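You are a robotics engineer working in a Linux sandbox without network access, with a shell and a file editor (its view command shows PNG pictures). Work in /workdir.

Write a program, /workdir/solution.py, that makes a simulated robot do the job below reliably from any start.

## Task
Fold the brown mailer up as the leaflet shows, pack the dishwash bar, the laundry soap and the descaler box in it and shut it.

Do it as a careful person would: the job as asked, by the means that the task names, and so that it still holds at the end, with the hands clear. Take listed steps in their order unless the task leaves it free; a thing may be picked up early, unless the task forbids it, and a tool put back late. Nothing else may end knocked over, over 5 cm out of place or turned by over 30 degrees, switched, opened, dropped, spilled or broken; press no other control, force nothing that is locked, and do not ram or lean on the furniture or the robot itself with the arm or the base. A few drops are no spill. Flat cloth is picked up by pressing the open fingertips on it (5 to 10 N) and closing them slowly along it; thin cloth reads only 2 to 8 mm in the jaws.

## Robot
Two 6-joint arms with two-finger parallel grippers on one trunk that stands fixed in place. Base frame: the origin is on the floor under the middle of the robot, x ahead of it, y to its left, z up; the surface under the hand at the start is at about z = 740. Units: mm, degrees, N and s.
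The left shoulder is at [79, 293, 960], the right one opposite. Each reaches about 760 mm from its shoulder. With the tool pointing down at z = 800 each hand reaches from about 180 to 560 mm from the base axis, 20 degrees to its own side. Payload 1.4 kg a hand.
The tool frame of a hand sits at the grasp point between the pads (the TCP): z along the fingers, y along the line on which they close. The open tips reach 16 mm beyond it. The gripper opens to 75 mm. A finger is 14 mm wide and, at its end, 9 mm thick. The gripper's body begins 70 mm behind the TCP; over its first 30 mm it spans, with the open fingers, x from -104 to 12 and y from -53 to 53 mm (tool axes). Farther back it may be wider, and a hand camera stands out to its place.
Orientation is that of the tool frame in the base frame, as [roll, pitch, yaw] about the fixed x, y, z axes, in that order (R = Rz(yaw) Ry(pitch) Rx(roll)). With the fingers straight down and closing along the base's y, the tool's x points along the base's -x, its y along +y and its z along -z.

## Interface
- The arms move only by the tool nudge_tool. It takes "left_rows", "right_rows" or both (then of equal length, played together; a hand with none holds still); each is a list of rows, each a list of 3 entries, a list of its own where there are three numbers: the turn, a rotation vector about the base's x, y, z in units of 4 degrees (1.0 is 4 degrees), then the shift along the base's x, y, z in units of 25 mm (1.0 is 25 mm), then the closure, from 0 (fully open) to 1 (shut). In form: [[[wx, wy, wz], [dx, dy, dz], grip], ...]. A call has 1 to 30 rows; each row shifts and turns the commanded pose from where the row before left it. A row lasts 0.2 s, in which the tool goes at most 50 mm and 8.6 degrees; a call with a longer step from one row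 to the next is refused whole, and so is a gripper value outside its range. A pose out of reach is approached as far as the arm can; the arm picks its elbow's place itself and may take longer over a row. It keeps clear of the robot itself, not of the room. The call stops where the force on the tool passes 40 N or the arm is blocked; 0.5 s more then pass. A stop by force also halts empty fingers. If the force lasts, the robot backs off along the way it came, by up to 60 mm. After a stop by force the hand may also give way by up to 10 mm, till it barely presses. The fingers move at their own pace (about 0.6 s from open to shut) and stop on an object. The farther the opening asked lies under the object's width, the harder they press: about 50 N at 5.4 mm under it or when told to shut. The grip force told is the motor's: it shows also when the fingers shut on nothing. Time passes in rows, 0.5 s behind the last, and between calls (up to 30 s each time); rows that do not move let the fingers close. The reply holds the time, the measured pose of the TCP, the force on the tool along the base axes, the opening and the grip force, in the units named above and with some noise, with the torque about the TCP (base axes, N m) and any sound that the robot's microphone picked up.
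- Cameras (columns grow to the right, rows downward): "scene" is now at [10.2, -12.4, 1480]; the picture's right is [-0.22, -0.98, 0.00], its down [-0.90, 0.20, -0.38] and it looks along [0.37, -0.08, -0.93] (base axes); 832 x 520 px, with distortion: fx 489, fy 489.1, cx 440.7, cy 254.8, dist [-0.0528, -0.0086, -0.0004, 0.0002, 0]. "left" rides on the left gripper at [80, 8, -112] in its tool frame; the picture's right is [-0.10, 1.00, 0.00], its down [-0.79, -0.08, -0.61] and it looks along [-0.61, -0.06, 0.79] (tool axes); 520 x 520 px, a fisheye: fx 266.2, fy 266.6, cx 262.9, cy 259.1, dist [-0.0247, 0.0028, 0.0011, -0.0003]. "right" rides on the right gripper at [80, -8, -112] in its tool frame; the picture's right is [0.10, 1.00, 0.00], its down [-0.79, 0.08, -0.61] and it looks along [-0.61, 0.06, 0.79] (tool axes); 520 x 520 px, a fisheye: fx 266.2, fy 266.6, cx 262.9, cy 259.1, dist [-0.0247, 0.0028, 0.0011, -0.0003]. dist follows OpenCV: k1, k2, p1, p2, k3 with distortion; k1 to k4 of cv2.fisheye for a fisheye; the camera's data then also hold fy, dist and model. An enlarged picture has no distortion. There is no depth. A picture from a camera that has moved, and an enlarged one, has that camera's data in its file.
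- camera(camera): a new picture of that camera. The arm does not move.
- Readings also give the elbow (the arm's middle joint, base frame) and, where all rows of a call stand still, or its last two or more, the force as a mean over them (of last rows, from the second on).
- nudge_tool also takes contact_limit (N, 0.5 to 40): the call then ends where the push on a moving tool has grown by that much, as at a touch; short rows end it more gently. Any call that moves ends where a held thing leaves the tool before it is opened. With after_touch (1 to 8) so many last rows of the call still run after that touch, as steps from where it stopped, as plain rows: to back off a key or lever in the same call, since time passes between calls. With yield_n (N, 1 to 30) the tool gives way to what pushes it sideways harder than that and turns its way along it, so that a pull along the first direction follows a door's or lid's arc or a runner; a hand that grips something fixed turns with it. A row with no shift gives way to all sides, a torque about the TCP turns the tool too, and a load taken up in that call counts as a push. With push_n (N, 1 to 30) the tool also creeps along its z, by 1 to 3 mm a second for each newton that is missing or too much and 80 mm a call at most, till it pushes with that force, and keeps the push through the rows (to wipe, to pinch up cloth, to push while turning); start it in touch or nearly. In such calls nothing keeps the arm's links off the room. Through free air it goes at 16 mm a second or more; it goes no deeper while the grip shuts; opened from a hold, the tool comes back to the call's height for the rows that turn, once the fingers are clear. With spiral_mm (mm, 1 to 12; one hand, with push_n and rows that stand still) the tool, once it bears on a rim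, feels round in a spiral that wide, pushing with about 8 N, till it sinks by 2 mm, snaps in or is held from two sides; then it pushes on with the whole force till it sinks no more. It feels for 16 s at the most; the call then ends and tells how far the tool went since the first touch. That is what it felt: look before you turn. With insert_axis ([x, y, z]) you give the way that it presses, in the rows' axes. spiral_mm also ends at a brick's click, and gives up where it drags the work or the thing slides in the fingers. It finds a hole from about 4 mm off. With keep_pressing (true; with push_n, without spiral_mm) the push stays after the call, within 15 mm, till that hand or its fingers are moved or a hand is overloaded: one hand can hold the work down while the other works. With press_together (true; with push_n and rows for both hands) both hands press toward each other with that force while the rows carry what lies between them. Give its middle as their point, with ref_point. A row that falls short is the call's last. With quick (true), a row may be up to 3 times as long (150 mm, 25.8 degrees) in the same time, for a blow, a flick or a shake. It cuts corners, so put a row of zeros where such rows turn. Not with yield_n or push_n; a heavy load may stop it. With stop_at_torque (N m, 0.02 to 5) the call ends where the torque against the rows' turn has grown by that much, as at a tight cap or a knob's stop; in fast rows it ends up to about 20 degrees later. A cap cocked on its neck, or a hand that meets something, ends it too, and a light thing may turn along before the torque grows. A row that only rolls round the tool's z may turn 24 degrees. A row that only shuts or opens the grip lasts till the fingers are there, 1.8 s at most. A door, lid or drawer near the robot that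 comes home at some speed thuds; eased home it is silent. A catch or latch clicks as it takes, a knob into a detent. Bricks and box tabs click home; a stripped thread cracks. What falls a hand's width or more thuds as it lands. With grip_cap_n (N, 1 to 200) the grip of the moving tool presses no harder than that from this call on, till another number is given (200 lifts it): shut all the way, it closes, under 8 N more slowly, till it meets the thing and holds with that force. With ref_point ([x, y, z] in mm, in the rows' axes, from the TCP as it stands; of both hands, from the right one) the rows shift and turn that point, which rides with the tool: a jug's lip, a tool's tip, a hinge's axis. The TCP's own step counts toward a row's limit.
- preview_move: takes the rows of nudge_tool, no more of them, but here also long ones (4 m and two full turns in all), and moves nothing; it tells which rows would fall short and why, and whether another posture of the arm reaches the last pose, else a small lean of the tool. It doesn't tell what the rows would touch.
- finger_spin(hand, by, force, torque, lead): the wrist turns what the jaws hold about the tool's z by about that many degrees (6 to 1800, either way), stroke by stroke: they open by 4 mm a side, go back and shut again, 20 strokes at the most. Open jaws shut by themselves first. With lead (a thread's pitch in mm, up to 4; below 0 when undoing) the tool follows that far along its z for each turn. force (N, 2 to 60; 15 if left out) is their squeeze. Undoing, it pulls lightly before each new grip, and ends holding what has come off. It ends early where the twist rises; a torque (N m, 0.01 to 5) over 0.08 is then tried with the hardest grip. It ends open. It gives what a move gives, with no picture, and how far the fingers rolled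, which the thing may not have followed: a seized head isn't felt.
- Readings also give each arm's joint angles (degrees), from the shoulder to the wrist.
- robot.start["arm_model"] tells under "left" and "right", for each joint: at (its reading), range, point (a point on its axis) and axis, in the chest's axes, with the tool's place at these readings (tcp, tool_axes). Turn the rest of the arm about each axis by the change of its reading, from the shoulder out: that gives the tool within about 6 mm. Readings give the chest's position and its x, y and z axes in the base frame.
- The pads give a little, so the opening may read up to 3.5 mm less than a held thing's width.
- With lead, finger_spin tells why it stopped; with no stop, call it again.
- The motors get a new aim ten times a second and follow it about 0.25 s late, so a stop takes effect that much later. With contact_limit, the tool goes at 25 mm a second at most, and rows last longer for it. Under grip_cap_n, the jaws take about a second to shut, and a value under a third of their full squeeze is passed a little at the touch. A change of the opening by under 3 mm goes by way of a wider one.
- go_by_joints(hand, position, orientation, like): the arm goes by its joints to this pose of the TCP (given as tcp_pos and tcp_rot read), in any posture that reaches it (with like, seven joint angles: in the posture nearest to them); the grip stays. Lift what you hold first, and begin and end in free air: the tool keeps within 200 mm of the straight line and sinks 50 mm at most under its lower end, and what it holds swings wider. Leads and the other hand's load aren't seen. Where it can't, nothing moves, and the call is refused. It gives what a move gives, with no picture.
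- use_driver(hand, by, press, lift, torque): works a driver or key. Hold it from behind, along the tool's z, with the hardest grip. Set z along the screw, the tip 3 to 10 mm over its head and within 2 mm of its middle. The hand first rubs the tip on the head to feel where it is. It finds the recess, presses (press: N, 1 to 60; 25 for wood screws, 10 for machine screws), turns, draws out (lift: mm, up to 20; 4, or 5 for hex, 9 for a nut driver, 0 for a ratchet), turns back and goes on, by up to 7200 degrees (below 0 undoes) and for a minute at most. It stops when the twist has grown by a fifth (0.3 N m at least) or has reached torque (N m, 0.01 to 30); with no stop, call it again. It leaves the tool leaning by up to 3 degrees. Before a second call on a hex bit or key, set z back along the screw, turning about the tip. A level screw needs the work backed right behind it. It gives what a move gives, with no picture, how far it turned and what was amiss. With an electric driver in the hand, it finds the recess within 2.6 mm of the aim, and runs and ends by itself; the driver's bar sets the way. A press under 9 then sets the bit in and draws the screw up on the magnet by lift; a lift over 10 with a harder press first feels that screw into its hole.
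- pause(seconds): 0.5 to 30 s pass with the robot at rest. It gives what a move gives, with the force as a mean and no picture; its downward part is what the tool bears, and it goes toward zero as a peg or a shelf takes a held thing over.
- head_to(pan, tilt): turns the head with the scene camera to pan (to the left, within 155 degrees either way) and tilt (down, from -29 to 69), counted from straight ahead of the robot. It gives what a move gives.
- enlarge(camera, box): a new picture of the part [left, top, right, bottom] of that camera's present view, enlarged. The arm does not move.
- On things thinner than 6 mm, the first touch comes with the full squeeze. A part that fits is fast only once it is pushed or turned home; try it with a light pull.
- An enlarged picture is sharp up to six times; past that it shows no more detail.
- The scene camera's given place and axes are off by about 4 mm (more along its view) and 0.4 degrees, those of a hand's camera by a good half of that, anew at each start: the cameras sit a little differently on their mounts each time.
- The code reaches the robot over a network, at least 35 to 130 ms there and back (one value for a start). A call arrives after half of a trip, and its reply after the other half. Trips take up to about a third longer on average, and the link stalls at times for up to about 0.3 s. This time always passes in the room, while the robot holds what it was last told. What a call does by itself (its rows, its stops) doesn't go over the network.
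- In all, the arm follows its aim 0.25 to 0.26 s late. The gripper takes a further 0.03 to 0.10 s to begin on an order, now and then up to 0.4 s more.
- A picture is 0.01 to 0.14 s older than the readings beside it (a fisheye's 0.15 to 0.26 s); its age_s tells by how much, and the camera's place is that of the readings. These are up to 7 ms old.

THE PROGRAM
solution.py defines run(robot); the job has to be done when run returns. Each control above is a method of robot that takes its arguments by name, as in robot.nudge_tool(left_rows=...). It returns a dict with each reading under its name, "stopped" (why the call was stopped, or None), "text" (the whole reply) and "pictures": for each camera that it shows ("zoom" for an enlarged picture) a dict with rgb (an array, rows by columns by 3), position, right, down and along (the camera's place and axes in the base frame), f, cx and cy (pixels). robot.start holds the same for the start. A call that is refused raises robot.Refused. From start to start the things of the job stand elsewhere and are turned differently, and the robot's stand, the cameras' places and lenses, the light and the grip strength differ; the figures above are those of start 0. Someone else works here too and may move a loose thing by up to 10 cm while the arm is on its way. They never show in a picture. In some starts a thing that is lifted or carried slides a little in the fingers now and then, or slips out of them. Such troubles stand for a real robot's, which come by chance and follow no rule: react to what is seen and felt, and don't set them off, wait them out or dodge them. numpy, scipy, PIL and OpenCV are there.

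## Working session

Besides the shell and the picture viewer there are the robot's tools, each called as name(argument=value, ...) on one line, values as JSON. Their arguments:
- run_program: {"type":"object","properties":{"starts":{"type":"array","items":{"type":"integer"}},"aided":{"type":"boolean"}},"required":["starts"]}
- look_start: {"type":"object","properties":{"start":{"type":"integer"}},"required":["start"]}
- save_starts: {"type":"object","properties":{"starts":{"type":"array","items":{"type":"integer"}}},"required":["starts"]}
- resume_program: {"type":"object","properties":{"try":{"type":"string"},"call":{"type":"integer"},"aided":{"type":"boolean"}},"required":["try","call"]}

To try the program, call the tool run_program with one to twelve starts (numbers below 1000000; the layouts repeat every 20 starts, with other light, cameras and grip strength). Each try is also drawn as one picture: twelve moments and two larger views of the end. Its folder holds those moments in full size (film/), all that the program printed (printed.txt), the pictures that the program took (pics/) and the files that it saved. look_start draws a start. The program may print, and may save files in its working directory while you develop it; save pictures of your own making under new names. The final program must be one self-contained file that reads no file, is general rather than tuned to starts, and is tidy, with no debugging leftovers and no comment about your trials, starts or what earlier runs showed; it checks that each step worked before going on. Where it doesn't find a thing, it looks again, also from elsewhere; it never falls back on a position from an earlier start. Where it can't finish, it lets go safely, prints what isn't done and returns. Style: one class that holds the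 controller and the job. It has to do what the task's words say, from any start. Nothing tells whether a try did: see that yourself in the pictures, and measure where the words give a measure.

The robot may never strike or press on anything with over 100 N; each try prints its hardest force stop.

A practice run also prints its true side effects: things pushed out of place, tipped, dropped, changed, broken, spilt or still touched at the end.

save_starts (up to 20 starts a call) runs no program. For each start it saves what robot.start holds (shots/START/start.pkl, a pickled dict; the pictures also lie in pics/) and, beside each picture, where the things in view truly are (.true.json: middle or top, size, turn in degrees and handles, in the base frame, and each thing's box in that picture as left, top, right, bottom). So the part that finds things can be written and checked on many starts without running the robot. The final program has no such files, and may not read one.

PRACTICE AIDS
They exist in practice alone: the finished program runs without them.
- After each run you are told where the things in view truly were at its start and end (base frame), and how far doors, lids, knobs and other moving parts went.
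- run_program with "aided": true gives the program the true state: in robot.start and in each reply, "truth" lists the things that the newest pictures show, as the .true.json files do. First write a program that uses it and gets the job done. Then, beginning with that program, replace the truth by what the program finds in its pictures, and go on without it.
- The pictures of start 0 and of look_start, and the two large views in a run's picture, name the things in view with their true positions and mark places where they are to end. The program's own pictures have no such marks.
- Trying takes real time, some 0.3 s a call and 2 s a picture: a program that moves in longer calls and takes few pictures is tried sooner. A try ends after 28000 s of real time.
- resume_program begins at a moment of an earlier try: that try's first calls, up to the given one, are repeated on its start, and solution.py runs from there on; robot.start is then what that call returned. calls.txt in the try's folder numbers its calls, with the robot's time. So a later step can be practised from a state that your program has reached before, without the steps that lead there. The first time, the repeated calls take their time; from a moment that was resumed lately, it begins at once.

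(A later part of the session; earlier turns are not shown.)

run_program(starts=[309,319,301,304,305,317,311,302,307,312])

```text
start 309: the program ran to its end; ended at 872 s after 551 calls; force stops 0; side effects: none; picture: runs/139_start309/film.png
truly, at the start (base frame, mm): brown mailer middle [383.0, -268.0, 741.0], turned -71.0 degrees; dishwash bar middle [559.0, 227.0, 752.0], turned 176.0 degrees; brown mailer inside top [387.0, -267.0, 743.0], turned -71.0 degrees; laundry soap middle [558.0, 142.0, 752.0], turned 180.0 degrees; descaler box middle [558.0, 57.0, 752.0], turned -177.0 degrees; brown mailer front wall middle [291.0, -300.0, 741.0], turned to 0.0 degrees (shut 90.0, open 0.0); brown mailer left outer wall middle [337.0, -136.0, 741.0], turned to 0.0 degrees (shut 90.0, open 0.0); brown mailer left front ear middle [247.0, -173.0, 741.0], turned to -0.0 degrees (shut 90.0, open 0.0); bath cleaner card middle [296.0, 524.0, 778.0], turned -90.0 degrees; brown mailer left wall top middle [326.0, -103.0, 741.0], turned to 0.0 degrees (shut 90.0, open 0.0); shelf divider middle [360.0, 347.0, 775.0], turned 0.0 degrees; brown mailer back wall middle [476.0, -236.0, 741.0], turned to -0.0 degrees (shut 90.0, open 0.0); brown mailer left back ear middle [430.0, -109.0, 741.0], turned to 0.0 degrees (shut 90.0, open 0.0); brown mailer left inner wall middle [314.0, -71.0, 741.0], turned to 0.0 degrees (shut 90.0, open 0.0); shelf divider middle [410.0, 347.0, 775.0], turned 0.0 degrees; brown mailer right front ear middle [336.0, -427.0, 741.0], turned to -0.0 degrees (shut 90.0, open 0.0)
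truly, at the end (base frame, mm): brown mailer middle [364.0, -92.0, 741.0], turned -112.0 degrees; dishwash bar middle [342.0, -148.0, 751.0], turned 160.0 degrees; brown mailer inside top [368.0, -93.0, 743.0], turned -112.0 degrees; laundry soap middle [359.0, -100.0, 751.0], turned 158.0 degrees; descaler box middle [388.0, -37.0, 751.0], turned 159.0 degrees; bath cleaner card middle [296.0, 524.0, 778.0], turned -90.0 degrees; floor wash card middle [296.0, 636.0, 778.0], turned -90.0 degrees; shelf divider middle [360.0, 347.0, 775.0], turned 0.0 degrees; shelf divider middle [410.0, 347.0, 775.0], turned 0.0 degrees; shelf divider middle [460.0, 347.0, 775.0], turned 0.0 degrees; card holder middle [295.0, 692.0, 750.0], turned -90.0 degrees; brown mailer right wall top middle [325.0, -190.0, 805.0], turned to 86.6 degrees (shut 90.0, open 0.0); toilet gel card middle [296.0, 748.0, 778.0], turned -90.0 degrees; divider holder middle [460.0, 347.0, 750.0], turned -90.0 degrees; shelf divider middle [510.0, 347.0, 775.0], turned 0.0 degrees; brown mailer right outer wall middle [324.0, -193.0, 773.0], turned to 89.5 degrees (shut 90.0, open 0.0)
truly, parts that move: brown mailer front wall turns from 90 (shut) to 0 (open) degrees: 0 at the start, 0 to 146.9 on the way, 86.2 at the end; brown mailer left outer wall turns from 90 (shut) to 0 (open) degrees: 0 at the start, 0 to 90.4 on the way, 89.5 at the end; brown mailer left front ear turns from 90 (shut) to 0 (open) degrees: -0 at the start, -27.9 to 158.9 on the way, 89.6 at the end; brown mailer left wall top turns from 90 (shut) to 0 (open) degrees: 0 at the start, 0 to 99 on the way, 92.4 at the end; brown mailer back wall turns from 90 (shut) to 0 (open) degrees: -0 at the start, -0.1 to 145.1 on the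 way, 86.4 at the end; brown mailer left back ear turns from 90 (shut) to 0 (open) degrees: 0 at the start, -20.1 to 154.6 on the way, 89.6 at the end; brown mailer left inner wall turns from 90 (shut) to 0 (open) degrees: 0 at the start, 0 to 112.2 on the way, 87 at the end; brown mailer right front ear turns from 90 (shut) to 0 (open) degrees: -0 at the start, -27.9 to 151.5 on the way, 89.5 at the end
The mailer is folded, packed and shut.

start 319: the program ran to its end; ended at 944 s after 590 calls; force stops 2, the hardest at 40 N; side effects: none; picture: runs/139_start319/film.png
truly, at the start (base frame, mm): brown mailer middle [432.0, -200.0, 741.0], turned -97.0 degrees; dishwash bar middle [481.0, 129.0, 752.0], turned -93.0 degrees; brown mailer inside top [436.0, -201.0, 743.0], turned -97.0 degrees; laundry soap middle [566.0, 129.0, 752.0], turned -90.0 degrees; descaler box middle [651.0, 130.0, 752.0], turned -86.0 degrees; bath cleaner card middle [346.0, 474.0, 778.0], turned -90.0 degrees; brown mailer front wall middle [335.0, -188.0, 741.0], turned to 0.0 degrees (shut 90.0, open 0.0); brown mailer left front ear middle [353.0, -54.0, 741.0], turned to -0.0 degrees (shut 90.0, open 0.0); floor wash card middle [346.0, 586.0, 778.0], turned -90.0 degrees; brown mailer left outer wall middle [450.0, -61.0, 741.0], turned to 0.0 degrees (shut 90.0, open 0.0); brown mailer left wall top middle [454.0, -27.0, 741.0], turned to 0.0 degrees (shut 90.0, open 0.0); shelf divider middle [410.0, 297.0, 775.0], turned 0.0 degrees; brown mailer left inner wall middle [458.0, 7.0, 741.0], turned to 0.0 degrees (shut 90.0, open 0.0); brown mailer right front ear middle [320.0, -322.0, 741.0], turned to -0.0 degrees (shut 90.0, open 0.0); shelf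 divider middle [460.0, 297.0, 775.0], turned 0.0 degrees; card holder middle [345.0, 642.0, 750.0], turned -90.0 degrees
truly, at the end (base frame, mm): brown mailer middle [321.0, -99.0, 741.0], turned -111.0 degrees; dishwash bar middle [297.0, -160.0, 751.0], turned -18.0 degrees; brown mailer inside top [325.0, -101.0, 743.0], turned -111.0 degrees; laundry soap middle [317.0, -109.0, 751.0], turned -21.0 degrees; descaler box middle [341.0, -45.0, 751.0], turned -22.0 degrees; bath cleaner card middle [346.0, 474.0, 778.0], turned -90.0 degrees; floor wash card middle [346.0, 586.0, 778.0], turned -90.0 degrees; card holder middle [345.0, 642.0, 750.0], turned -90.0 degrees; shelf divider middle [410.0, 297.0, 775.0], turned 0.0 degrees; toilet gel card middle [346.0, 698.0, 778.0], turned -90.0 degrees; shelf divider middle [460.0, 297.0, 775.0], turned 0.0 degrees; brown mailer right wall top middle [283.0, -197.0, 804.0], turned to 91.9 degrees (shut 90.0, open 0.0); brown mailer right outer wall middle [281.0, -200.0, 773.0], turned to 89.6 degrees (shut 90.0, open 0.0); brown mailer right lid wing middle [288.0, -191.0, 779.0], turned to 90.3 degrees (shut 90.0, open 0.0); brown mailer right inner wall middle [284.0, -194.0, 773.0], turned to 87.4 degrees (shut 90.0, open 0.0); shelf divider middle [510.0, 297.0, 775.0], turned 0.0 degrees
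truly, parts that move: brown mailer front wall turns from 90 (shut) to 0 (open) degrees: 0 at the start, -0.2 to 148 on the way, 88 at the end; brown mailer left front ear turns from 90 (shut) to 0 (open) degrees: -0 at the start, -31.8 to 151 on the way, 89.6 at the end; brown mailer left outer wall turns from 90 (shut) to 0 (open) degrees: 0 at the start, 0 to 90.4 on the way, 89.6 at the end; brown mailer left wall top turns from 90 (shut) to 0 (open) degrees: 0 at the start, 0 to 99.7 on the way, 92.3 at the end; brown mailer left inner wall turns from 90 (shut) to 0 (open) degrees: 0 at the start, 0 to 111.1 on the way, 87.1 at the end; brown mailer right front ear turns from 90 (shut) to 0 (open) degrees: -0 at the start, -31.8 to 157 on the way, 89.6 at the end; brown mailer right inner wall turns from 90 (shut) to 0 (open) degrees: 0 at the start, 0 to 111.3 on the way, 87.4 at the end; brown mailer right wall top turns from 90 (shut) to 0 (open) degrees: 0 at the start, -0.1 to 99.3 on the way, 91.9 at the end
The mailer is folded, packed and shut.

start 301: the program ran to its end; ended at 824 s after 543 calls; force stops 1, the hardest at 40 N; side effects: none; picture: runs/139_start301/film.png
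truly, at the start (base frame, mm): brown mailer middle [221.0, -178.0, 741.0], turned -94.0 degrees; dishwash bar middle [232.0, 182.0, 752.0], turned -95.0 degrees; brown mailer inside top [225.0, -179.0, 743.0], turned -94.0 degrees; laundry soap middle [317.0, 180.0, 752.0], turned -91.0 degrees; descaler box middle [402.0, 178.0, 752.0], turned -88.0 degrees; picking tray middle [317.0, 180.0, 745.0], turned -91.0 degrees; brown mailer back wall middle [319.0, -185.0, 741.0], turned to -0.0 degrees (shut 90.0, open 0.0); brown mailer left back ear middle [326.0, -50.0, 741.0], turned to 0.0 degrees (shut 90.0, open 0.0); brown mailer left outer wall middle [230.0, -39.0, 741.0], turned to 0.0 degrees (shut 90.0, open 0.0); brown mailer lid middle [415.0, -191.0, 741.0], turned to -0.0 degrees (shut 90.0, open 0.0); brown mailer left lid wing middle [425.0, -71.0, 741.0], turned to 0.0 degrees (shut 90.0, open 0.0); brown mailer left wall top middle [233.0, -4.0, 741.0], turned to 0.0 degrees (shut 90.0, open 0.0); brown mailer left inner wall middle [235.0, 30.0, 741.0], turned to 0.0 degrees (shut 90.0, open 0.0); shelf divider middle [360.0, 397.0, 775.0], turned 0.0 degrees; shelf divider middle [310.0, 397.0, 775.0], turned 0.0 degrees; brown mailer front wall middle [124.0, -172.0, 741.0], turned to 0.0 degrees (shut 90.0, open 0.0)
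truly, at the end (base frame, mm): brown mailer middle [335.0, -101.0, 741.0], turned -112.0 degrees; dishwash bar middle [308.0, -159.0, 751.0], turned -22.0 degrees; brown mailer inside top [339.0, -103.0, 743.0], turned -112.0 degrees; laundry soap middle [330.0, -110.0, 751.0], turned -22.0 degrees; descaler box middle [357.0, -48.0, 751.0], turned -21.0 degrees; shelf divider middle [260.0, 397.0, 775.0], turned 0.0 degrees; shelf divider middle [310.0, 397.0, 775.0], turned 0.0 degrees; bath cleaner card middle [196.0, 574.0, 778.0], turned -90.0 degrees; shelf divider middle [360.0, 397.0, 775.0], turned 0.0 degrees; shelf divider middle [410.0, 397.0, 775.0], turned 0.0 degrees; divider holder middle [360.0, 397.0, 750.0], turned -90.0 degrees; shelf divider middle [460.0, 397.0, 775.0], turned 0.0 degrees; brown mailer right wall top middle [295.0, -199.0, 804.0], turned to 91.1 degrees (shut 90.0, open 0.0); brown mailer right outer wall middle [294.0, -202.0, 773.0], turned to 89.5 degrees (shut 90.0, open 0.0); brown mailer right lid wing middle [304.0, -194.0, 778.0], turned to 89.4 degrees (shut 90.0, open 0.0); brown mailer right inner wall middle [297.0, -195.0, 773.0], turned to 88.2 degrees (shut 90.0, open 0.0)
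truly, parts that move: brown mailer back wall turns from 90 (shut) to 0 (open) degrees: -0 at the start, -0.1 to 145.6 on the way, 85.3 at the end; brown mailer left back ear turns from 90 (shut) to 0 (open) degrees: 0 at the start, -21.2 to 155.5 on the way, 89.5 at the end; brown mailer left outer wall turns from 90 (shut) to 0 (open) degrees: 0 at the start, -0.5 to 90.4 on the way, 89.5 at the end; brown mailer lid turns from 90 (shut) to 0 (open) degrees: -0 at the start, -122.8 to 96.7 on the way, 96.7 at the end; brown mailer left lid wing turns from 90 (shut) to 0 (open) degrees: 0 at the start, 0 to 172 on the way, 92.4 at the end; brown mailer left wall top turns from 90 (shut) to 0 (open) degrees: 0 at the start, 0 to 99.3 on the way, 92.1 at the end; brown mailer left inner wall turns from 90 (shut) to 0 (open) degrees: 0 at the start, 0 to 110.9 on the way, 87.2 at the end; brown mailer front wall turns from 90 (shut) to 0 (open) degrees: 0 at the start, 0 to 146.5 on the way, 87.8 at the end
The mailer is folded, packed and shut.

start 304: the program ran to its end; ended at 916 s after 576 calls; force stops 0; side effects: none; picture: runs/139_start304/film.png
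truly, at the start (base frame, mm): brown mailer middle [285.0, -275.0, 741.0], turned -74.0 degrees; dishwash bar middle [292.0, 187.0, 752.0], turned -98.0 degrees; brown mailer inside top [288.0, -273.0, 743.0], turned -74.0 degrees; laundry soap middle [377.0, 180.0, 752.0], turned -95.0 degrees; descaler box middle [462.0, 173.0, 752.0], turned -91.0 degrees; brown mailer left inner wall middle [228.0, -73.0, 741.0], turned to 0.0 degrees (shut 90.0, open 0.0); brown mailer left back ear middle [341.0, -118.0, 741.0], turned to 0.0 degrees (shut 90.0, open 0.0); brown mailer left outer wall middle [246.0, -140.0, 741.0], turned to 0.0 degrees (shut 90.0, open 0.0); brown mailer left wall top middle [237.0, -106.0, 741.0], turned to 0.0 degrees (shut 90.0, open 0.0); picking tray middle [377.0, 180.0, 745.0], turned -95.0 degrees; brown mailer back wall middle [379.0, -248.0, 741.0], turned to -0.0 degrees (shut 90.0, open 0.0); brown mailer left lid wing middle [440.0, -105.0, 741.0], turned to 0.0 degrees (shut 90.0, open 0.0); brown mailer left front ear middle [155.0, -171.0, 741.0], turned to -0.0 degrees (shut 90.0, open 0.0); brown mailer lid middle [472.0, -221.0, 741.0], turned to 0.0 degrees (shut 90.0, open 0.0); brown mailer front wall middle [191.0, -301.0, 741.0], turned to 0.0 degrees (shut 90.0, open 0.0); shelf divider middle [260.0, 347.0, 775.0], turned 0.0 degrees
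truly, at the end (base frame, mm): brown mailer middle [367.0, -99.0, 741.0], turned -113.0 degrees; dishwash bar middle [339.0, -154.0, 751.0], turned -23.0 degrees; brown mailer inside top [371.0, -101.0, 743.0], turned -113.0 degrees; laundry soap middle [361.0, -106.0, 751.0], turned -23.0 degrees; descaler box middle [390.0, -45.0, 751.0], turned -23.0 degrees; bath cleaner card middle [196.0, 524.0, 778.0], turned -90.0 degrees; shelf divider middle [260.0, 347.0, 775.0], turned 0.0 degrees; shelf divider middle [310.0, 347.0, 775.0], turned 0.0 degrees; shelf divider middle [360.0, 347.0, 775.0], turned 0.0 degrees; shelf divider middle [410.0, 347.0, 775.0], turned 0.0 degrees; divider holder middle [360.0, 347.0, 750.0], turned -90.0 degrees; shelf divider middle [460.0, 347.0, 775.0], turned 0.0 degrees; card holder middle [195.0, 692.0, 750.0], turned -90.0 degrees; brown mailer right wall top middle [326.0, -196.0, 804.0], turned to 90.9 degrees (shut 90.0, open 0.0); brown mailer right outer wall middle [325.0, -199.0, 773.0], turned to 89.5 degrees (shut 90.0, open 0.0); brown mailer right inner wall middle [328.0, -193.0, 773.0], turned to 88.4 degrees (shut 90.0, open 0.0)
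truly, parts that move: brown mailer left inner wall turns from 90 (shut) to 0 (open) degrees: 0 at the start, 0 to 112 on the way, 86.9 at the end; brown mailer left back ear turns from 90 (shut) to 0 (open) degrees: 0 at the start, -19.8 to 154.2 on the way, 89.6 at the end; brown mailer left outer wall turns from 90 (shut) to 0 (open) degrees: 0 at the start, 0 to 90.4 on the way, 89.6 at the end; brown mailer left wall top turns from 90 (shut) to 0 (open) degrees: 0 at the start, 0 to 99.5 on the way, 92.4 at the end; brown mailer back wall turns from 90 (shut) to 0 (open) degrees: -0 at the start, -0 to 145 on the way, 87.9 at the end; brown mailer left lid wing turns from 90 (shut) to 0 (open) degrees: 0 at the start, 0 to 172 on the way, 90.6 at the end; brown mailer left front ear turns from 90 (shut) to 0 (open) degrees: -0 at the start, -29.2 to 162.2 on the way, 89.6 at the end; brown mailer lid turns from 90 (shut) to 0 (open) degrees: 0 at the start, -121.7 to 94.2 on the way, 94.1 at the end
The mailer is folded, packed and shut.

start 305: the program ran to its end; ended at 826 s after 548 calls; force stops 1, the hardest at 40 N; side effects: none; picture: runs/139_start305/film.png
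truly, at the start (base frame, mm): brown mailer middle [302.0, -256.0, 741.0], turned -55.0 degrees; dishwash bar middle [449.0, 157.0, 752.0], turned 95.0 degrees; brown mailer inside top [305.0, -253.0, 743.0], turned -55.0 degrees; laundry soap middle [365.0, 145.0, 752.0], turned 98.0 degrees; descaler box middle [281.0, 133.0, 752.0], turned 102.0 degrees; brown mailer left back ear middle [304.0, -90.0, 741.0], turned to 0.0 degrees (shut 90.0, open 0.0); brown mailer left outer wall middle [222.0, -141.0, 741.0], turned to 0.0 degrees (shut 90.0, open 0.0); brown mailer back wall middle [382.0, -200.0, 741.0], turned to -0.0 degrees (shut 90.0, open 0.0); brown mailer left wall top middle [202.0, -112.0, 741.0], turned to 0.0 degrees (shut 90.0, open 0.0); brown mailer left inner wall middle [182.0, -84.0, 741.0], turned to 0.0 degrees (shut 90.0, open 0.0); brown mailer left lid wing middle [394.0, -45.0, 741.0], turned to 0.0 degrees (shut 90.0, open 0.0); picking tray middle [365.0, 145.0, 745.0], turned 98.0 degrees; brown mailer left front ear middle [145.0, -200.0, 741.0], turned to -0.0 degrees (shut 90.0, open 0.0); brown mailer lid middle [461.0, -145.0, 741.0], turned to 0.0 degrees (shut 90.0, open 0.0); brown mailer front wall middle [221.0, -311.0, 741.0], turned to 0.0 degrees (shut 90.0, open 0.0); brown mailer right back ear middle [458.0, -311.0, 741.0], turned to 0.0 degrees (shut 90.0, open 0.0)
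truly, at the end (base frame, mm): brown mailer middle [335.0, -88.0, 741.0], turned -110.0 degrees; dishwash bar middle [314.0, -143.0, 751.0], turned 160.0 degrees; brown mailer inside top [339.0, -89.0, 743.0], turned -110.0 degrees; laundry soap middle [333.0, -97.0, 751.0], turned 162.0 degrees; descaler box middle [354.0, -32.0, 751.0], turned 160.0 degrees; bath cleaner card middle [196.0, 524.0, 778.0], turned -90.0 degrees; shelf divider middle [260.0, 347.0, 775.0], turned 0.0 degrees; shelf divider middle [310.0, 347.0, 775.0], turned 0.0 degrees; shelf divider middle [360.0, 347.0, 775.0], turned 0.0 degrees; shelf divider middle [410.0, 347.0, 775.0], turned 0.0 degrees; divider holder middle [360.0, 347.0, 750.0], turned -90.0 degrees; shelf divider middle [460.0, 347.0, 775.0], turned 0.0 degrees; card holder middle [195.0, 692.0, 750.0], turned -90.0 degrees; brown mailer right wall top middle [299.0, -186.0, 804.0], turned to 90.8 degrees (shut 90.0, open 0.0); brown mailer right outer wall middle [298.0, -189.0, 773.0], turned to 89.5 degrees (shut 90.0, open 0.0); brown mailer right lid wing middle [306.0, -180.0, 779.0], turned to 89.9 degrees (shut 90.0, open 0.0)
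truly, parts that move: brown mailer left back ear turns from 90 (shut) to 0 (open) degrees: 0 at the start, -21.2 to 154.1 on the way, 89.6 at the end; brown mailer left outer wall turns from 90 (shut) to 0 (open) degrees: 0 at the start, 0 to 90.4 on the way, 89.6 at the end; brown mailer back wall turns from 90 (shut) to 0 (open) degrees: -0 at the start, -0.1 to 145.8 on the way, 87.1 at the end; brown mailer left wall top turns from 90 (shut) to 0 (open) degrees: 0 at the start, 0 to 99.5 on the way, 92.5 at the end; brown mailer left inner wall turns from 90 (shut) to 0 (open) degrees: 0 at the start, 0 to 111.2 on the way, 86.8 at the end; brown mailer left lid wing turns from 90 (shut) to 0 (open) degrees: 0 at the start, 0 to 172 on the way, 92.5 at the end; brown mailer left front ear turns from 90 (shut) to 0 (open) degrees: -0 at the start, -29.8 to 161.7 on the way, 89.6 at the end; brown mailer lid turns from 90 (shut) to 0 (open) degrees: 0 at the start, -123.2 to 95 on the way, 95 at the end
The mailer is folded, packed and shut.

start 317: the program ran to its end; ended at 845 s after 556 calls; force stops 1, the hardest at 40 N; side effects: none; picture: runs/139_start317/film.png
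truly, at the start (base frame, mm): brown mailer middle [333.0, -169.0, 741.0], turned -89.0 degrees; dishwash bar middle [358.0, 175.0, 752.0], turned -110.0 degrees; brown mailer inside top [337.0, -169.0, 743.0], turned -89.0 degrees; laundry soap middle [439.0, 151.0, 752.0], turned -107.0 degrees; descaler box middle [520.0, 127.0, 752.0], turned -103.0 degrees; brown mailer left inner wall middle [330.0, 40.0, 741.0], turned to 0.0 degrees (shut 90.0, open 0.0); brown mailer back wall middle [431.0, -168.0, 741.0], turned to -0.0 degrees (shut 90.0, open 0.0); brown mailer left wall top middle [331.0, 6.0, 741.0], turned to 0.0 degrees (shut 90.0, open 0.0); brown mailer front wall middle [235.0, -170.0, 741.0], turned to 0.0 degrees (shut 90.0, open 0.0); picking tray middle [439.0, 151.0, 745.0], turned -107.0 degrees; brown mailer right outer wall middle [334.0, -309.0, 741.0], turned to 0.0 degrees (shut 90.0, open 0.0); brown mailer left outer wall middle [331.0, -29.0, 741.0], turned to 0.0 degrees (shut 90.0, open 0.0); brown mailer right back ear middle [431.0, -303.0, 741.0], turned to 0.0 degrees (shut 90.0, open 0.0); brown mailer right wall top middle [335.0, -344.0, 741.0], turned to 0.0 degrees (shut 90.0, open 0.0); brown mailer left back ear middle [428.0, -33.0, 741.0], turned to 0.0 degrees (shut 90.0, open 0.0); brown mailer left front ear middle [234.0, -35.0, 741.0], turned to 0.0 degrees (shut 90.0, open 0.0)
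truly, at the end (base frame, mm): brown mailer middle [341.0, -92.0, 741.0], turned -110.0 degrees; dishwash bar middle [320.0, -149.0, 751.0], turned 160.0 degrees; brown mailer inside top [345.0, -93.0, 743.0], turned -110.0 degrees; laundry soap middle [340.0, -100.0, 751.0], turned 159.0 degrees; descaler box middle [364.0, -36.0, 751.0], turned 160.0 degrees; bath cleaner card middle [296.0, 524.0, 778.0], turned -90.0 degrees; floor wash card middle [296.0, 636.0, 778.0], turned -90.0 degrees; shelf divider middle [360.0, 347.0, 775.0], turned 0.0 degrees; shelf divider middle [410.0, 347.0, 775.0], turned 0.0 degrees; shelf divider middle [460.0, 347.0, 775.0], turned 0.0 degrees; card holder middle [295.0, 692.0, 750.0], turned -90.0 degrees; divider holder middle [460.0, 347.0, 750.0], turned -90.0 degrees; brown mailer right wall top middle [305.0, -191.0, 804.0], turned to 91.5 degrees (shut 90.0, open 0.0); toilet gel card middle [296.0, 748.0, 778.0], turned -90.0 degrees; shelf divider middle [510.0, 347.0, 775.0], turned 0.0 degrees; brown mailer right outer wall middle [304.0, -194.0, 773.0], turned to 89.5 degrees (shut 90.0, open 0.0)
truly, parts that move: brown mailer left inner wall turns from 90 (shut) to 0 (open) degrees: 0 at the start, 0 to 111.3 on the way, 87.4 at the end; brown mailer back wall turns from 90 (shut) to 0 (open) degrees: -0 at the start, -0.1 to 144.7 on the way, 85.8 at the end; brown mailer left wall top turns from 90 (shut) to 0 (open) degrees: 0 at the start, 0 to 100 on the way, 92 at the end; brown mailer front wall turns from 90 (shut) to 0 (open) degrees: 0 at the start, 0 to 150.5 on the way, 88.2 at the end; brown mailer right outer wall turns from 90 (shut) to 0 (open) degrees: 0 at the start, 0 to 90.4 on the way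, 89.5 at the end; brown mailer left outer wall turns from 90 (shut) to 0 (open) degrees: 0 at the start, 0 to 90.4 on the way, 89.5 at the end; brown mailer right back ear turns from 90 (shut) to 0 (open) degrees: 0 at the start, -19.2 to 152 on the way, 89.5 at the end; brown mailer right wall top turns from 90 (shut) to 0 (open) degrees: 0 at the start, -0.2 to 99.5 on the way, 91.5 at the end
The mailer is folded, packed and shut.

start 311: the program ran to its end; ended at 825 s after 547 calls; force stops 1, the hardest at 40 N; side effects: none; picture: runs/139_start311/film.png
truly, at the start (base frame, mm): brown mailer middle [285.0, -186.0, 741.0], turned -88.0 degrees; dishwash bar middle [494.0, 184.0, 752.0], turned 74.0 degrees; brown mailer inside top [289.0, -186.0, 743.0], turned -88.0 degrees; laundry soap middle [411.0, 202.0, 752.0], turned 78.0 degrees; descaler box middle [328.0, 220.0, 752.0], turned 81.0 degrees; bath cleaner card middle [246.0, 574.0, 778.0], turned -90.0 degrees; shelf divider middle [310.0, 397.0, 775.0], turned 0.0 degrees; shelf divider middle [360.0, 397.0, 775.0], turned 0.0 degrees; shelf divider middle [410.0, 397.0, 775.0], turned 0.0 degrees; floor wash card middle [246.0, 686.0, 778.0], turned -90.0 degrees; brown mailer left outer wall middle [280.0, -46.0, 741.0], turned to 0.0 degrees (shut 90.0, open 0.0); brown mailer back wall middle [383.0, -182.0, 741.0], turned to -0.0 degrees (shut 90.0, open 0.0); shelf divider middle [460.0, 397.0, 775.0], turned 0.0 degrees; divider holder middle [410.0, 397.0, 750.0], turned -90.0 degrees; brown mailer left back ear middle [377.0, -47.0, 741.0], turned to 0.0 degrees (shut 90.0, open 0.0); brown mailer front wall middle [188.0, -190.0, 741.0], turned to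 0.0 degrees (shut 90.0, open 0.0)
truly, at the end (base frame, mm): brown mailer middle [331.0, -98.0, 741.0], turned -113.0 degrees; dishwash bar middle [305.0, -154.0, 751.0], turned -21.0 degrees; brown mailer inside top [334.0, -99.0, 743.0], turned -113.0 degrees; laundry soap middle [323.0, -107.0, 751.0], turned -24.0 degrees; descaler box middle [354.0, -44.0, 751.0], turned -21.0 degrees; shelf divider middle [310.0, 397.0, 775.0], turned 0.0 degrees; bath cleaner card middle [246.0, 574.0, 778.0], turned -90.0 degrees; shelf divider middle [360.0, 397.0, 775.0], turned 0.0 degrees; shelf divider middle [410.0, 397.0, 775.0], turned 0.0 degrees; divider holder middle [410.0, 397.0, 750.0], turned -90.0 degrees; floor wash card middle [246.0, 686.0, 778.0], turned -90.0 degrees; shelf divider middle [460.0, 397.0, 775.0], turned 0.0 degrees; shelf divider middle [510.0, 397.0, 775.0], turned 0.0 degrees; brown mailer right wall top middle [290.0, -195.0, 804.0], turned to 91.0 degrees (shut 90.0, open 0.0); card holder middle [245.0, 742.0, 750.0], turned -90.0 degrees; brown mailer right outer wall middle [289.0, -198.0, 773.0], turned to 89.5 degrees (shut 90.0, open 0.0)
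truly, parts that move: brown mailer left outer wall turns from 90 (shut) to 0 (open) degrees: 0 at the start, 0 to 90.5 on the way, 89.5 at the end; brown mailer back wall turns from 90 (shut) to 0 (open) degrees: -0 at the start, -0.1 to 144.4 on the way, 87.3 at the end; brown mailer left back ear turns from 90 (shut) to 0 (open) degrees: 0 at the start, -18.4 to 157.5 on the way, 89.6 at the end; brown mailer front wall turns from 90 (shut) to 0 (open) degrees: 0 at the start, 0 to 147.2 on the way, 85.9 at the end; brown mailer right inner wall turns from 90 (shut) to 0 (open) degrees: 0 at the start, -0.1 to 110.9 on the way, 88.4 at the end; brown mailer right wall top turns from 90 (shut) to 0 (open) degrees: 0 at the start, -0.1 to 99.3 on the way, 91 at the end; brown mailer right outer wall turns from 90 (shut) to 0 (open) degrees: 0 at the start, 0 to 90.4 on the way, 89.5 at the end; brown mailer right front ear turns from 90 (shut) to 0 (open) degrees: 0 at the start, -28.3 to 154.7 on the way, 89.5 at the end
The mailer is folded, packed and shut.

start 302: the program ran to its end; ended at 877 s after 571 calls; force stops 0; side effects: none; picture: runs/139_start302/film.png
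truly, at the start (base frame, mm): brown mailer middle [325.0, -84.0, 741.0], turned -100.0 degrees; dishwash bar middle [571.0, 237.0, 752.0], turned 91.0 degrees; brown mailer inside top [329.0, -85.0, 743.0], turned -100.0 degrees; laundry soap middle [486.0, 231.0, 752.0], turned 94.0 degrees; descaler box middle [402.0, 225.0, 752.0], turned 97.0 degrees; brown mailer front wall middle [229.0, -67.0, 741.0], turned to 0.0 degrees (shut 90.0, open 0.0); brown mailer back wall middle [422.0, -101.0, 741.0], turned to -0.0 degrees (shut 90.0, open 0.0); brown mailer right outer wall middle [301.0, -222.0, 741.0], turned to 0.0 degrees (shut 90.0, open 0.0); brown mailer left outer wall middle [349.0, 54.0, 741.0], turned to 0.0 degrees (shut 90.0, open 0.0); bath cleaner card middle [296.0, 574.0, 778.0], turned -90.0 degrees; brown mailer right front ear middle [206.0, -200.0, 741.0], turned to -0.0 degrees (shut 90.0, open 0.0); brown mailer left front ear middle [253.0, 65.0, 741.0], turned to -0.0 degrees (shut 90.0, open 0.0); brown mailer right back ear middle [397.0, -234.0, 741.0], turned to 0.0 degrees (shut 90.0, open 0.0); brown mailer left back ear middle [444.0, 32.0, 741.0], turned to 0.0 degrees (shut 90.0, open 0.0); brown mailer right wall top middle [294.0, -257.0, 741.0], turned to 0.0 degrees (shut 90.0, open 0.0); brown mailer left wall top middle [355.0, 88.0, 741.0], turned to 0.0 degrees (shut 90.0, open 0.0)
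truly, at the end (base frame, mm): brown mailer middle [336.0, -93.0, 741.0], turned -110.0 degrees; dishwash bar middle [312.0, -154.0, 751.0], turned -20.0 degrees; brown mailer inside top [340.0, -94.0, 743.0], turned -110.0 degrees; laundry soap middle [327.0, -108.0, 751.0], turned -23.0 degrees; descaler box middle [354.0, -38.0, 751.0], turned -19.0 degrees; bath cleaner card middle [296.0, 574.0, 778.0], turned -90.0 degrees; shelf divider middle [360.0, 397.0, 775.0], turned 0.0 degrees; shelf divider middle [410.0, 397.0, 775.0], turned 0.0 degrees; floor wash card middle [296.0, 686.0, 778.0], turned -90.0 degrees; shelf divider middle [460.0, 397.0, 775.0], turned 0.0 degrees; divider holder middle [460.0, 397.0, 750.0], turned -90.0 degrees; shelf divider middle [510.0, 397.0, 775.0], turned 0.0 degrees; brown mailer right wall top middle [300.0, -192.0, 804.0], turned to 90.9 degrees (shut 90.0, open 0.0); card holder middle [295.0, 742.0, 750.0], turned -90.0 degrees; brown mailer right outer wall middle [299.0, -195.0, 773.0], turned to 89.5 degrees (shut 90.0, open 0.0); brown mailer right lid wing middle [308.0, -186.0, 778.0], turned to 90.0 degrees (shut 90.0, open 0.0)
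truly, parts that move: brown mailer front wall turns from 90 (shut) to 0 (open) degrees: 0 at the start, 0 to 143.2 on the way, 86.2 at the end; brown mailer back wall turns from 90 (shut) to 0 (open) degrees: -0 at the start, -0.1 to 145.9 on the way, 85.7 at the end; brown mailer right outer wall turns from 90 (shut) to 0 (open) degrees: 0 at the start, 0 to 90.5 on the way, 89.5 at the end; brown mailer left outer wall turns from 90 (shut) to 0 (open) degrees: 0 at the start, 0 to 90.4 on the way, 89.5 at the end; brown mailer right front ear turns from 90 (shut) to 0 (open) degrees: -0 at the start, -18.7 to 158.5 on the way, 89.5 at the end; brown mailer left front ear turns from 90 (shut) to 0 (open) degrees: -0 at the start, -18.7 to 153.6 on the way, 89.5 at the end; brown mailer right back ear turns from 90 (shut) to 0 (open) degrees: 0 at the start, -22.4 to 154.4 on the way, 89.5 at the end; brown mailer left back ear turns from 90 (shut) to 0 (open) degrees: 0 at the start, -22.4 to 153.2 on the way, 89.5 at the end
The mailer is folded, packed and shut.

start 307: the program ran to its end; ended at 886 s after 592 calls; force stops 2, the hardest at 40 N; side effects: none; picture: runs/139_start307/film.png
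truly, at the start (base frame, mm): brown mailer middle [284.0, -142.0, 741.0], turned -83.0 degrees; dishwash bar middle [263.0, 218.0, 752.0], turned -104.0 degrees; brown mailer inside top [288.0, -142.0, 743.0], turned -83.0 degrees; laundry soap middle [346.0, 203.0, 752.0], turned -100.0 degrees; descaler box middle [430.0, 188.0, 752.0], turned -97.0 degrees; brown mailer back wall middle [382.0, -131.0, 741.0], turned to -0.0 degrees (shut 90.0, open 0.0); brown mailer front wall middle [187.0, -153.0, 741.0], turned to 0.0 degrees (shut 90.0, open 0.0); brown mailer left outer wall middle [268.0, -3.0, 741.0], turned to 0.0 degrees (shut 90.0, open 0.0); brown mailer left back ear middle [365.0, 3.0, 741.0], turned to 0.0 degrees (shut 90.0, open 0.0); brown mailer right outer wall middle [300.0, -281.0, 741.0], turned to 0.0 degrees (shut 90.0, open 0.0); brown mailer right back ear middle [396.0, -265.0, 741.0], turned to 0.0 degrees (shut 90.0, open 0.0); brown mailer lid middle [477.0, -120.0, 741.0], turned to 0.0 degrees (shut 90.0, open 0.0); brown mailer left wall top middle [264.0, 31.0, 741.0], turned to 0.0 degrees (shut 90.0, open 0.0); brown mailer left front ear middle [173.0, -19.0, 741.0], turned to -0.0 degrees (shut 90.0, open 0.0); picking tray middle [346.0, 203.0, 745.0], turned -100.0 degrees; brown mailer left inner wall middle [260.0, 65.0, 741.0], turned to 0.0 degrees (shut 90.0, open 0.0)
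truly, at the end (base frame, mm): brown mailer middle [346.0, -96.0, 741.0], turned -110.0 degrees; dishwash bar middle [324.0, -154.0, 751.0], turned 160.0 degrees; brown mailer inside top [349.0, -97.0, 743.0], turned -110.0 degrees; laundry soap middle [344.0, -104.0, 751.0], turned 162.0 degrees; descaler box middle [366.0, -38.0, 751.0], turned 160.0 degrees; shelf divider middle [260.0, 447.0, 775.0], turned 0.0 degrees; shelf divider middle [310.0, 447.0, 775.0], turned 0.0 degrees; shelf divider middle [360.0, 447.0, 775.0], turned 0.0 degrees; shelf divider middle [410.0, 447.0, 775.0], turned 0.0 degrees; divider holder middle [360.0, 447.0, 750.0], turned -90.0 degrees; shelf divider middle [460.0, 447.0, 775.0], turned 0.0 degrees; brown mailer right wall top middle [310.0, -195.0, 804.0], turned to 91.9 degrees (shut 90.0, open 0.0); brown mailer right outer wall middle [308.0, -198.0, 773.0], turned to 89.6 degrees (shut 90.0, open 0.0); brown mailer right inner wall middle [311.0, -191.0, 773.0], turned to 87.4 degrees (shut 90.0, open 0.0); brown mailer right lid wing middle [317.0, -187.0, 779.0], turned to 94.2 degrees (shut 90.0, open 0.0); brown mailer right front ear middle [274.0, -182.0, 773.0], turned to 89.6 degrees (shut 90.0, open 0.0)
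truly, parts that move: brown mailer back wall turns from 90 (shut) to 0 (open) degrees: -0 at the start, -0.1 to 145.5 on the way, 86.6 at the end; brown mailer front wall turns from 90 (shut) to 0 (open) degrees: 0 at the start, 0 to 150.4 on the way, 88.4 at the end; brown mailer left outer wall turns from 90 (shut) to 0 (open) degrees: 0 at the start, 0 to 90.4 on the way, 89.6 at the end; brown mailer left back ear turns from 90 (shut) to 0 (open) degrees: 0 at the start, -20.8 to 153.1 on the way, 89.5 at the end; brown mailer right outer wall turns from 90 (shut) to 0 (open) degrees: 0 at the start, 0 to 90.4 on the way, 89.6 at the end; brown mailer right back ear turns from 90 (shut) to 0 (open) degrees: 0 at the start, -20.8 to 157.5 on the way, 89.5 at the end; brown mailer lid turns from 90 (shut) to 0 (open) degrees: 0 at the start, -122.3 to 95.4 on the way, 95.4 at the end; brown mailer left wall top turns from 90 (shut) to 0 (open) degrees: 0 at the start, 0 to 99.4 on the way, 92.3 at the end
The mailer is folded, packed and shut.

start 312: the program ran to its end; ended at 843 s after 578 calls; force stops 0; side effects: none; picture: runs/139_start312/film.png
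truly, at the start (base frame, mm): brown mailer middle [376.0, -54.0, 741.0], turned -97.0 degrees; dishwash bar middle [590.0, 146.0, 752.0], turned 8.0 degrees; brown mailer inside top [380.0, -55.0, 743.0], turned -97.0 degrees; laundry soap middle [572.0, 230.0, 752.0], turned 12.0 degrees; descaler box middle [555.0, 313.0, 752.0], turned 15.0 degrees; brown mailer left inner wall middle [403.0, 153.0, 741.0], turned to 0.0 degrees (shut 90.0, open 0.0); brown mailer left wall top middle [399.0, 119.0, 741.0], turned to 0.0 degrees (shut 90.0, open 0.0); brown mailer left front ear middle [298.0, 92.0, 741.0], turned to -0.0 degrees (shut 90.0, open 0.0); brown mailer front wall middle [279.0, -42.0, 741.0], turned to 0.0 degrees (shut 90.0, open 0.0); brown mailer left outer wall middle [394.0, 85.0, 741.0], turned to 0.0 degrees (shut 90.0, open 0.0); shelf divider middle [360.0, 447.0, 775.0], turned 0.0 degrees; brown mailer right front ear middle [263.0, -176.0, 741.0], turned to -0.0 degrees (shut 90.0, open 0.0); shelf divider middle [410.0, 447.0, 775.0], turned 0.0 degrees; brown mailer right outer wall middle [358.0, -193.0, 741.0], turned to 0.0 degrees (shut 90.0, open 0.0); brown mailer left back ear middle [490.0, 67.0, 741.0], turned to 0.0 degrees (shut 90.0, open 0.0); shelf divider middle [460.0, 447.0, 775.0], turned 0.0 degrees
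truly, at the end (base frame, mm): brown mailer middle [348.0, -86.0, 741.0], turned -113.0 degrees; dishwash bar middle [324.0, -140.0, 751.0], turned -23.0 degrees; brown mailer inside top [351.0, -87.0, 743.0], turned -113.0 degrees; laundry soap middle [346.0, -93.0, 751.0], turned -22.0 degrees; descaler box middle [370.0, -33.0, 751.0], turned -22.0 degrees; shelf divider middle [360.0, 447.0, 775.0], turned 0.0 degrees; bath cleaner card middle [296.0, 624.0, 778.0], turned -90.0 degrees; shelf divider middle [410.0, 447.0, 775.0], turned 0.0 degrees; shelf divider middle [460.0, 447.0, 775.0], turned 0.0 degrees; divider holder middle [460.0, 447.0, 750.0], turned -90.0 degrees; shelf divider middle [510.0, 447.0, 775.0], turned 0.0 degrees; floor wash card middle [296.0, 736.0, 778.0], turned -90.0 degrees; brown mailer right wall top middle [307.0, -183.0, 804.0], turned to 90.6 degrees (shut 90.0, open 0.0); shelf divider middle [560.0, 447.0, 775.0], turned 0.0 degrees; brown mailer right outer wall middle [305.0, -186.0, 773.0], turned to 89.5 degrees (shut 90.0, open 0.0); brown mailer right lid wing middle [313.0, -177.0, 779.0], turned to 89.1 degrees (shut 90.0, open 0.0)
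truly, parts that move: brown mailer left inner wall turns from 90 (shut) to 0 (open) degrees: 0 at the start, 0 to 112.1 on the way, 87.4 at the end; brown mailer left wall top turns from 90 (shut) to 0 (open) degrees: 0 at the start, 0 to 99 on the way, 91.9 at the end; brown mailer left front ear turns from 90 (shut) to 0 (open) degrees: -0 at the start, -18 to 154.1 on the way, 89.6 at the end; brown mailer front wall turns from 90 (shut) to 0 (open) degrees: 0 at the start, 0 to 142.9 on the way, 86.5 at the end; brown mailer left outer wall turns from 90 (shut) to 0 (open) degrees: 0 at the start, -0.3 to 90.5 on the way, 89.5 at the end; brown mailer right front ear turns from 90 (shut) to 0 (open) degrees: -0 at the start, -18 to 159.3 on the way, 89.6 at the end; brown mailer right outer wall turns from 90 (shut) to 0 (open) degrees: 0 at the start, -0.1 to 90.5 on the way, 89.5 at the end; brown mailer left back ear turns from 90 (shut) to 0 (open) degrees: 0 at the start, -39 to 166.3 on the way, 89.6 at the end
The mailer is folded, packed and shut.
```

```bash
cd /workdir && cat tmp/ends.py tmp/pk.py && python3 tmp/ends.py 139 && for d in runs/139_*; do echo $d $(grep -c . $d/calls.txt); done
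```

```text
import sys,glob
from PIL import Image,ImageDraw
runs=sorted(glob.glob(f'runs/{sys.argv[1]}_*')); n=len(runs); c=5; r=(n+c-1)//c
W=Image.new('RGB',(300*c,470*r))
for k,run in enumerate(runs):
    hand=sorted(p for p in glob.glob(run+'/pics/*') if p.endswith(('png','jpg')))[-1]
    a=Image.open(hand).convert('RGB').crop((80,20,440,344)).resize((300,270),Image.LANCZOS)
    b=Image.open(sorted(glob.glob(run+'/film/*'))[-1]).convert('RGB').crop((180,130,480,330))
    W.paste(a,(k%c*300,k//c*470)); W.paste(b,(k%c*300,k//c*470+270)); ImageDraw.Draw(W).text((k%c*300+4,k//c*470+4),run.split('start')[1]+' '+hand.split('/')[-1],fill='yellow')
W.save('tmp/ends.png')
import sys,glob
from PIL import Image,ImageDraw
rows=[]
for s in sys.argv[2:]:
    run=glob.glob(f'runs/{sys.argv[1]}_start{s}')[0]
    P=sorted(glob.glob(run+'/pics/*.png')); seq=''.join(p.split('/')[-1][4] for p in P)
    a=seq.index('zsll')+1; b=seq.rindex('szlrszl')
    rows.append((s,[p for p in P[a:b] if 'scene' in p]))
c=max(len(r[1]) for r in rows); W=Image.new('RGB',(280*c,200*len(rows)))
for j,(s,ps) in enumerate(rows):
    for k,p in enumerate(ps):
        W.paste(Image.open(p).convert('RGB').crop((110,120,600,470)).resize((280,200),Image.LANCZOS),(280*k,200*j)); ImageDraw.Draw(W).text((280*k+3,200*j+3),s+' '+p.split('/')[-1][:3],fill='red')
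W.save('tmp/pk.png')
runs/139_start301 543
runs/139_start302 571
runs/139_start304 576
runs/139_start305 548
runs/139_start307 592
runs/139_start309 551
runs/139_start311 547
runs/139_start312 578
runs/139_start317 556
runs/139_start319 590
```

View /workdir/tmp/ends.png

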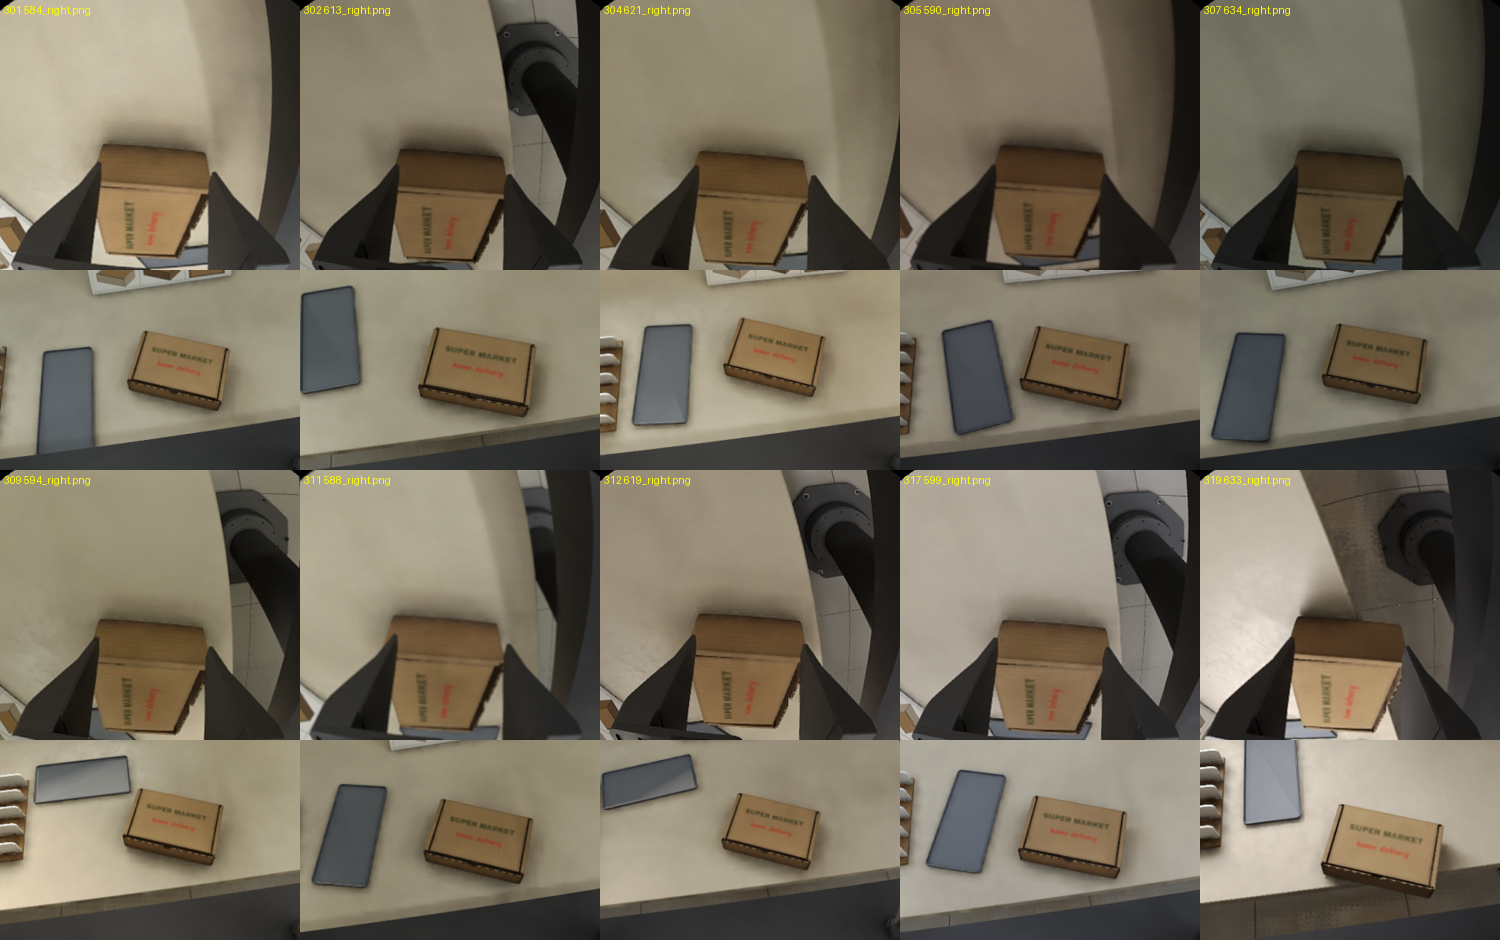

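```bash
cd /workdir && cmp solution.py tmp/final_v4.py && echo same && cat tmp/pk.py && ls | head -50 && ls -d *139* runs/*139* 2>/dev/null | head -20
```

```text
same
import sys,glob
from PIL import Image,ImageDraw
rows=[]
for s in sys.argv[2:]:
    run=glob.glob(f'runs/{sys.argv[1]}_start{s}')[0]
    P=sorted(glob.glob(run+'/pics/*.png')); seq=''.join(p.split('/')[-1][4] for p in P)
    a=seq.index('zsll')+1; b=seq.rindex('szlrszl')
    rows.append((s,[p for p in P[a:b] if 'scene' in p]))
c=max(len(r[1]) for r in rows); W=Image.new('RGB',(280*c,200*len(rows)))
for j,(s,ps) in enumerate(rows):
    for k,p in enumerate(ps):
        W.paste(Image.open(p).convert('RGB').crop((110,120,600,470)).resize((280,200),Image.LANCZOS),(280*k,200*j)); ImageDraw.Draw(W).text((280*k+3,200*j+3),s+' '+p.split('/')[-1][:3],fill='red')
W.save('tmp/pk.png')
build.py
cal.py
cal2.py
coll.py
dev
dry.py
ed.py
final.py
kin.py
lg.py
mont.py
notes.py
pics
plan.py
runs
scan.py
shots
show.sh
solution.py
src
start0
t_find.py
tipcal.py
tmp
tools.py
tv.py
vis.py
runs/139_start301
runs/139_start302
runs/139_start304
runs/139_start305
runs/139_start307
runs/139_start309
runs/139_start311
runs/139_start312
runs/139_start317
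runs/139_start319
```

```bash
cd /workdir && python3 tmp/pk.py 139 307 319 312 304 302 309 && for s in 301 302 304 305 307 309 311 312 317 319; do echo "$s: $(cat runs/139_start$s/printed.txt | tr '\n' '|' | cut -c1-300)"; done
```

```text
301: The mailer is folded, packed and shut.|
302: The mailer is folded, packed and shut.|
304: The mailer is folded, packed and shut.|
305: The mailer is folded, packed and shut.|
307: The mailer is folded, packed and shut.|
309: The mailer is folded, packed and shut.|
311: The mailer is folded, packed and shut.|
312: The mailer is folded, packed and shut.|
317: The mailer is folded, packed and shut.|
319: The mailer is folded, packed and shut.|
```

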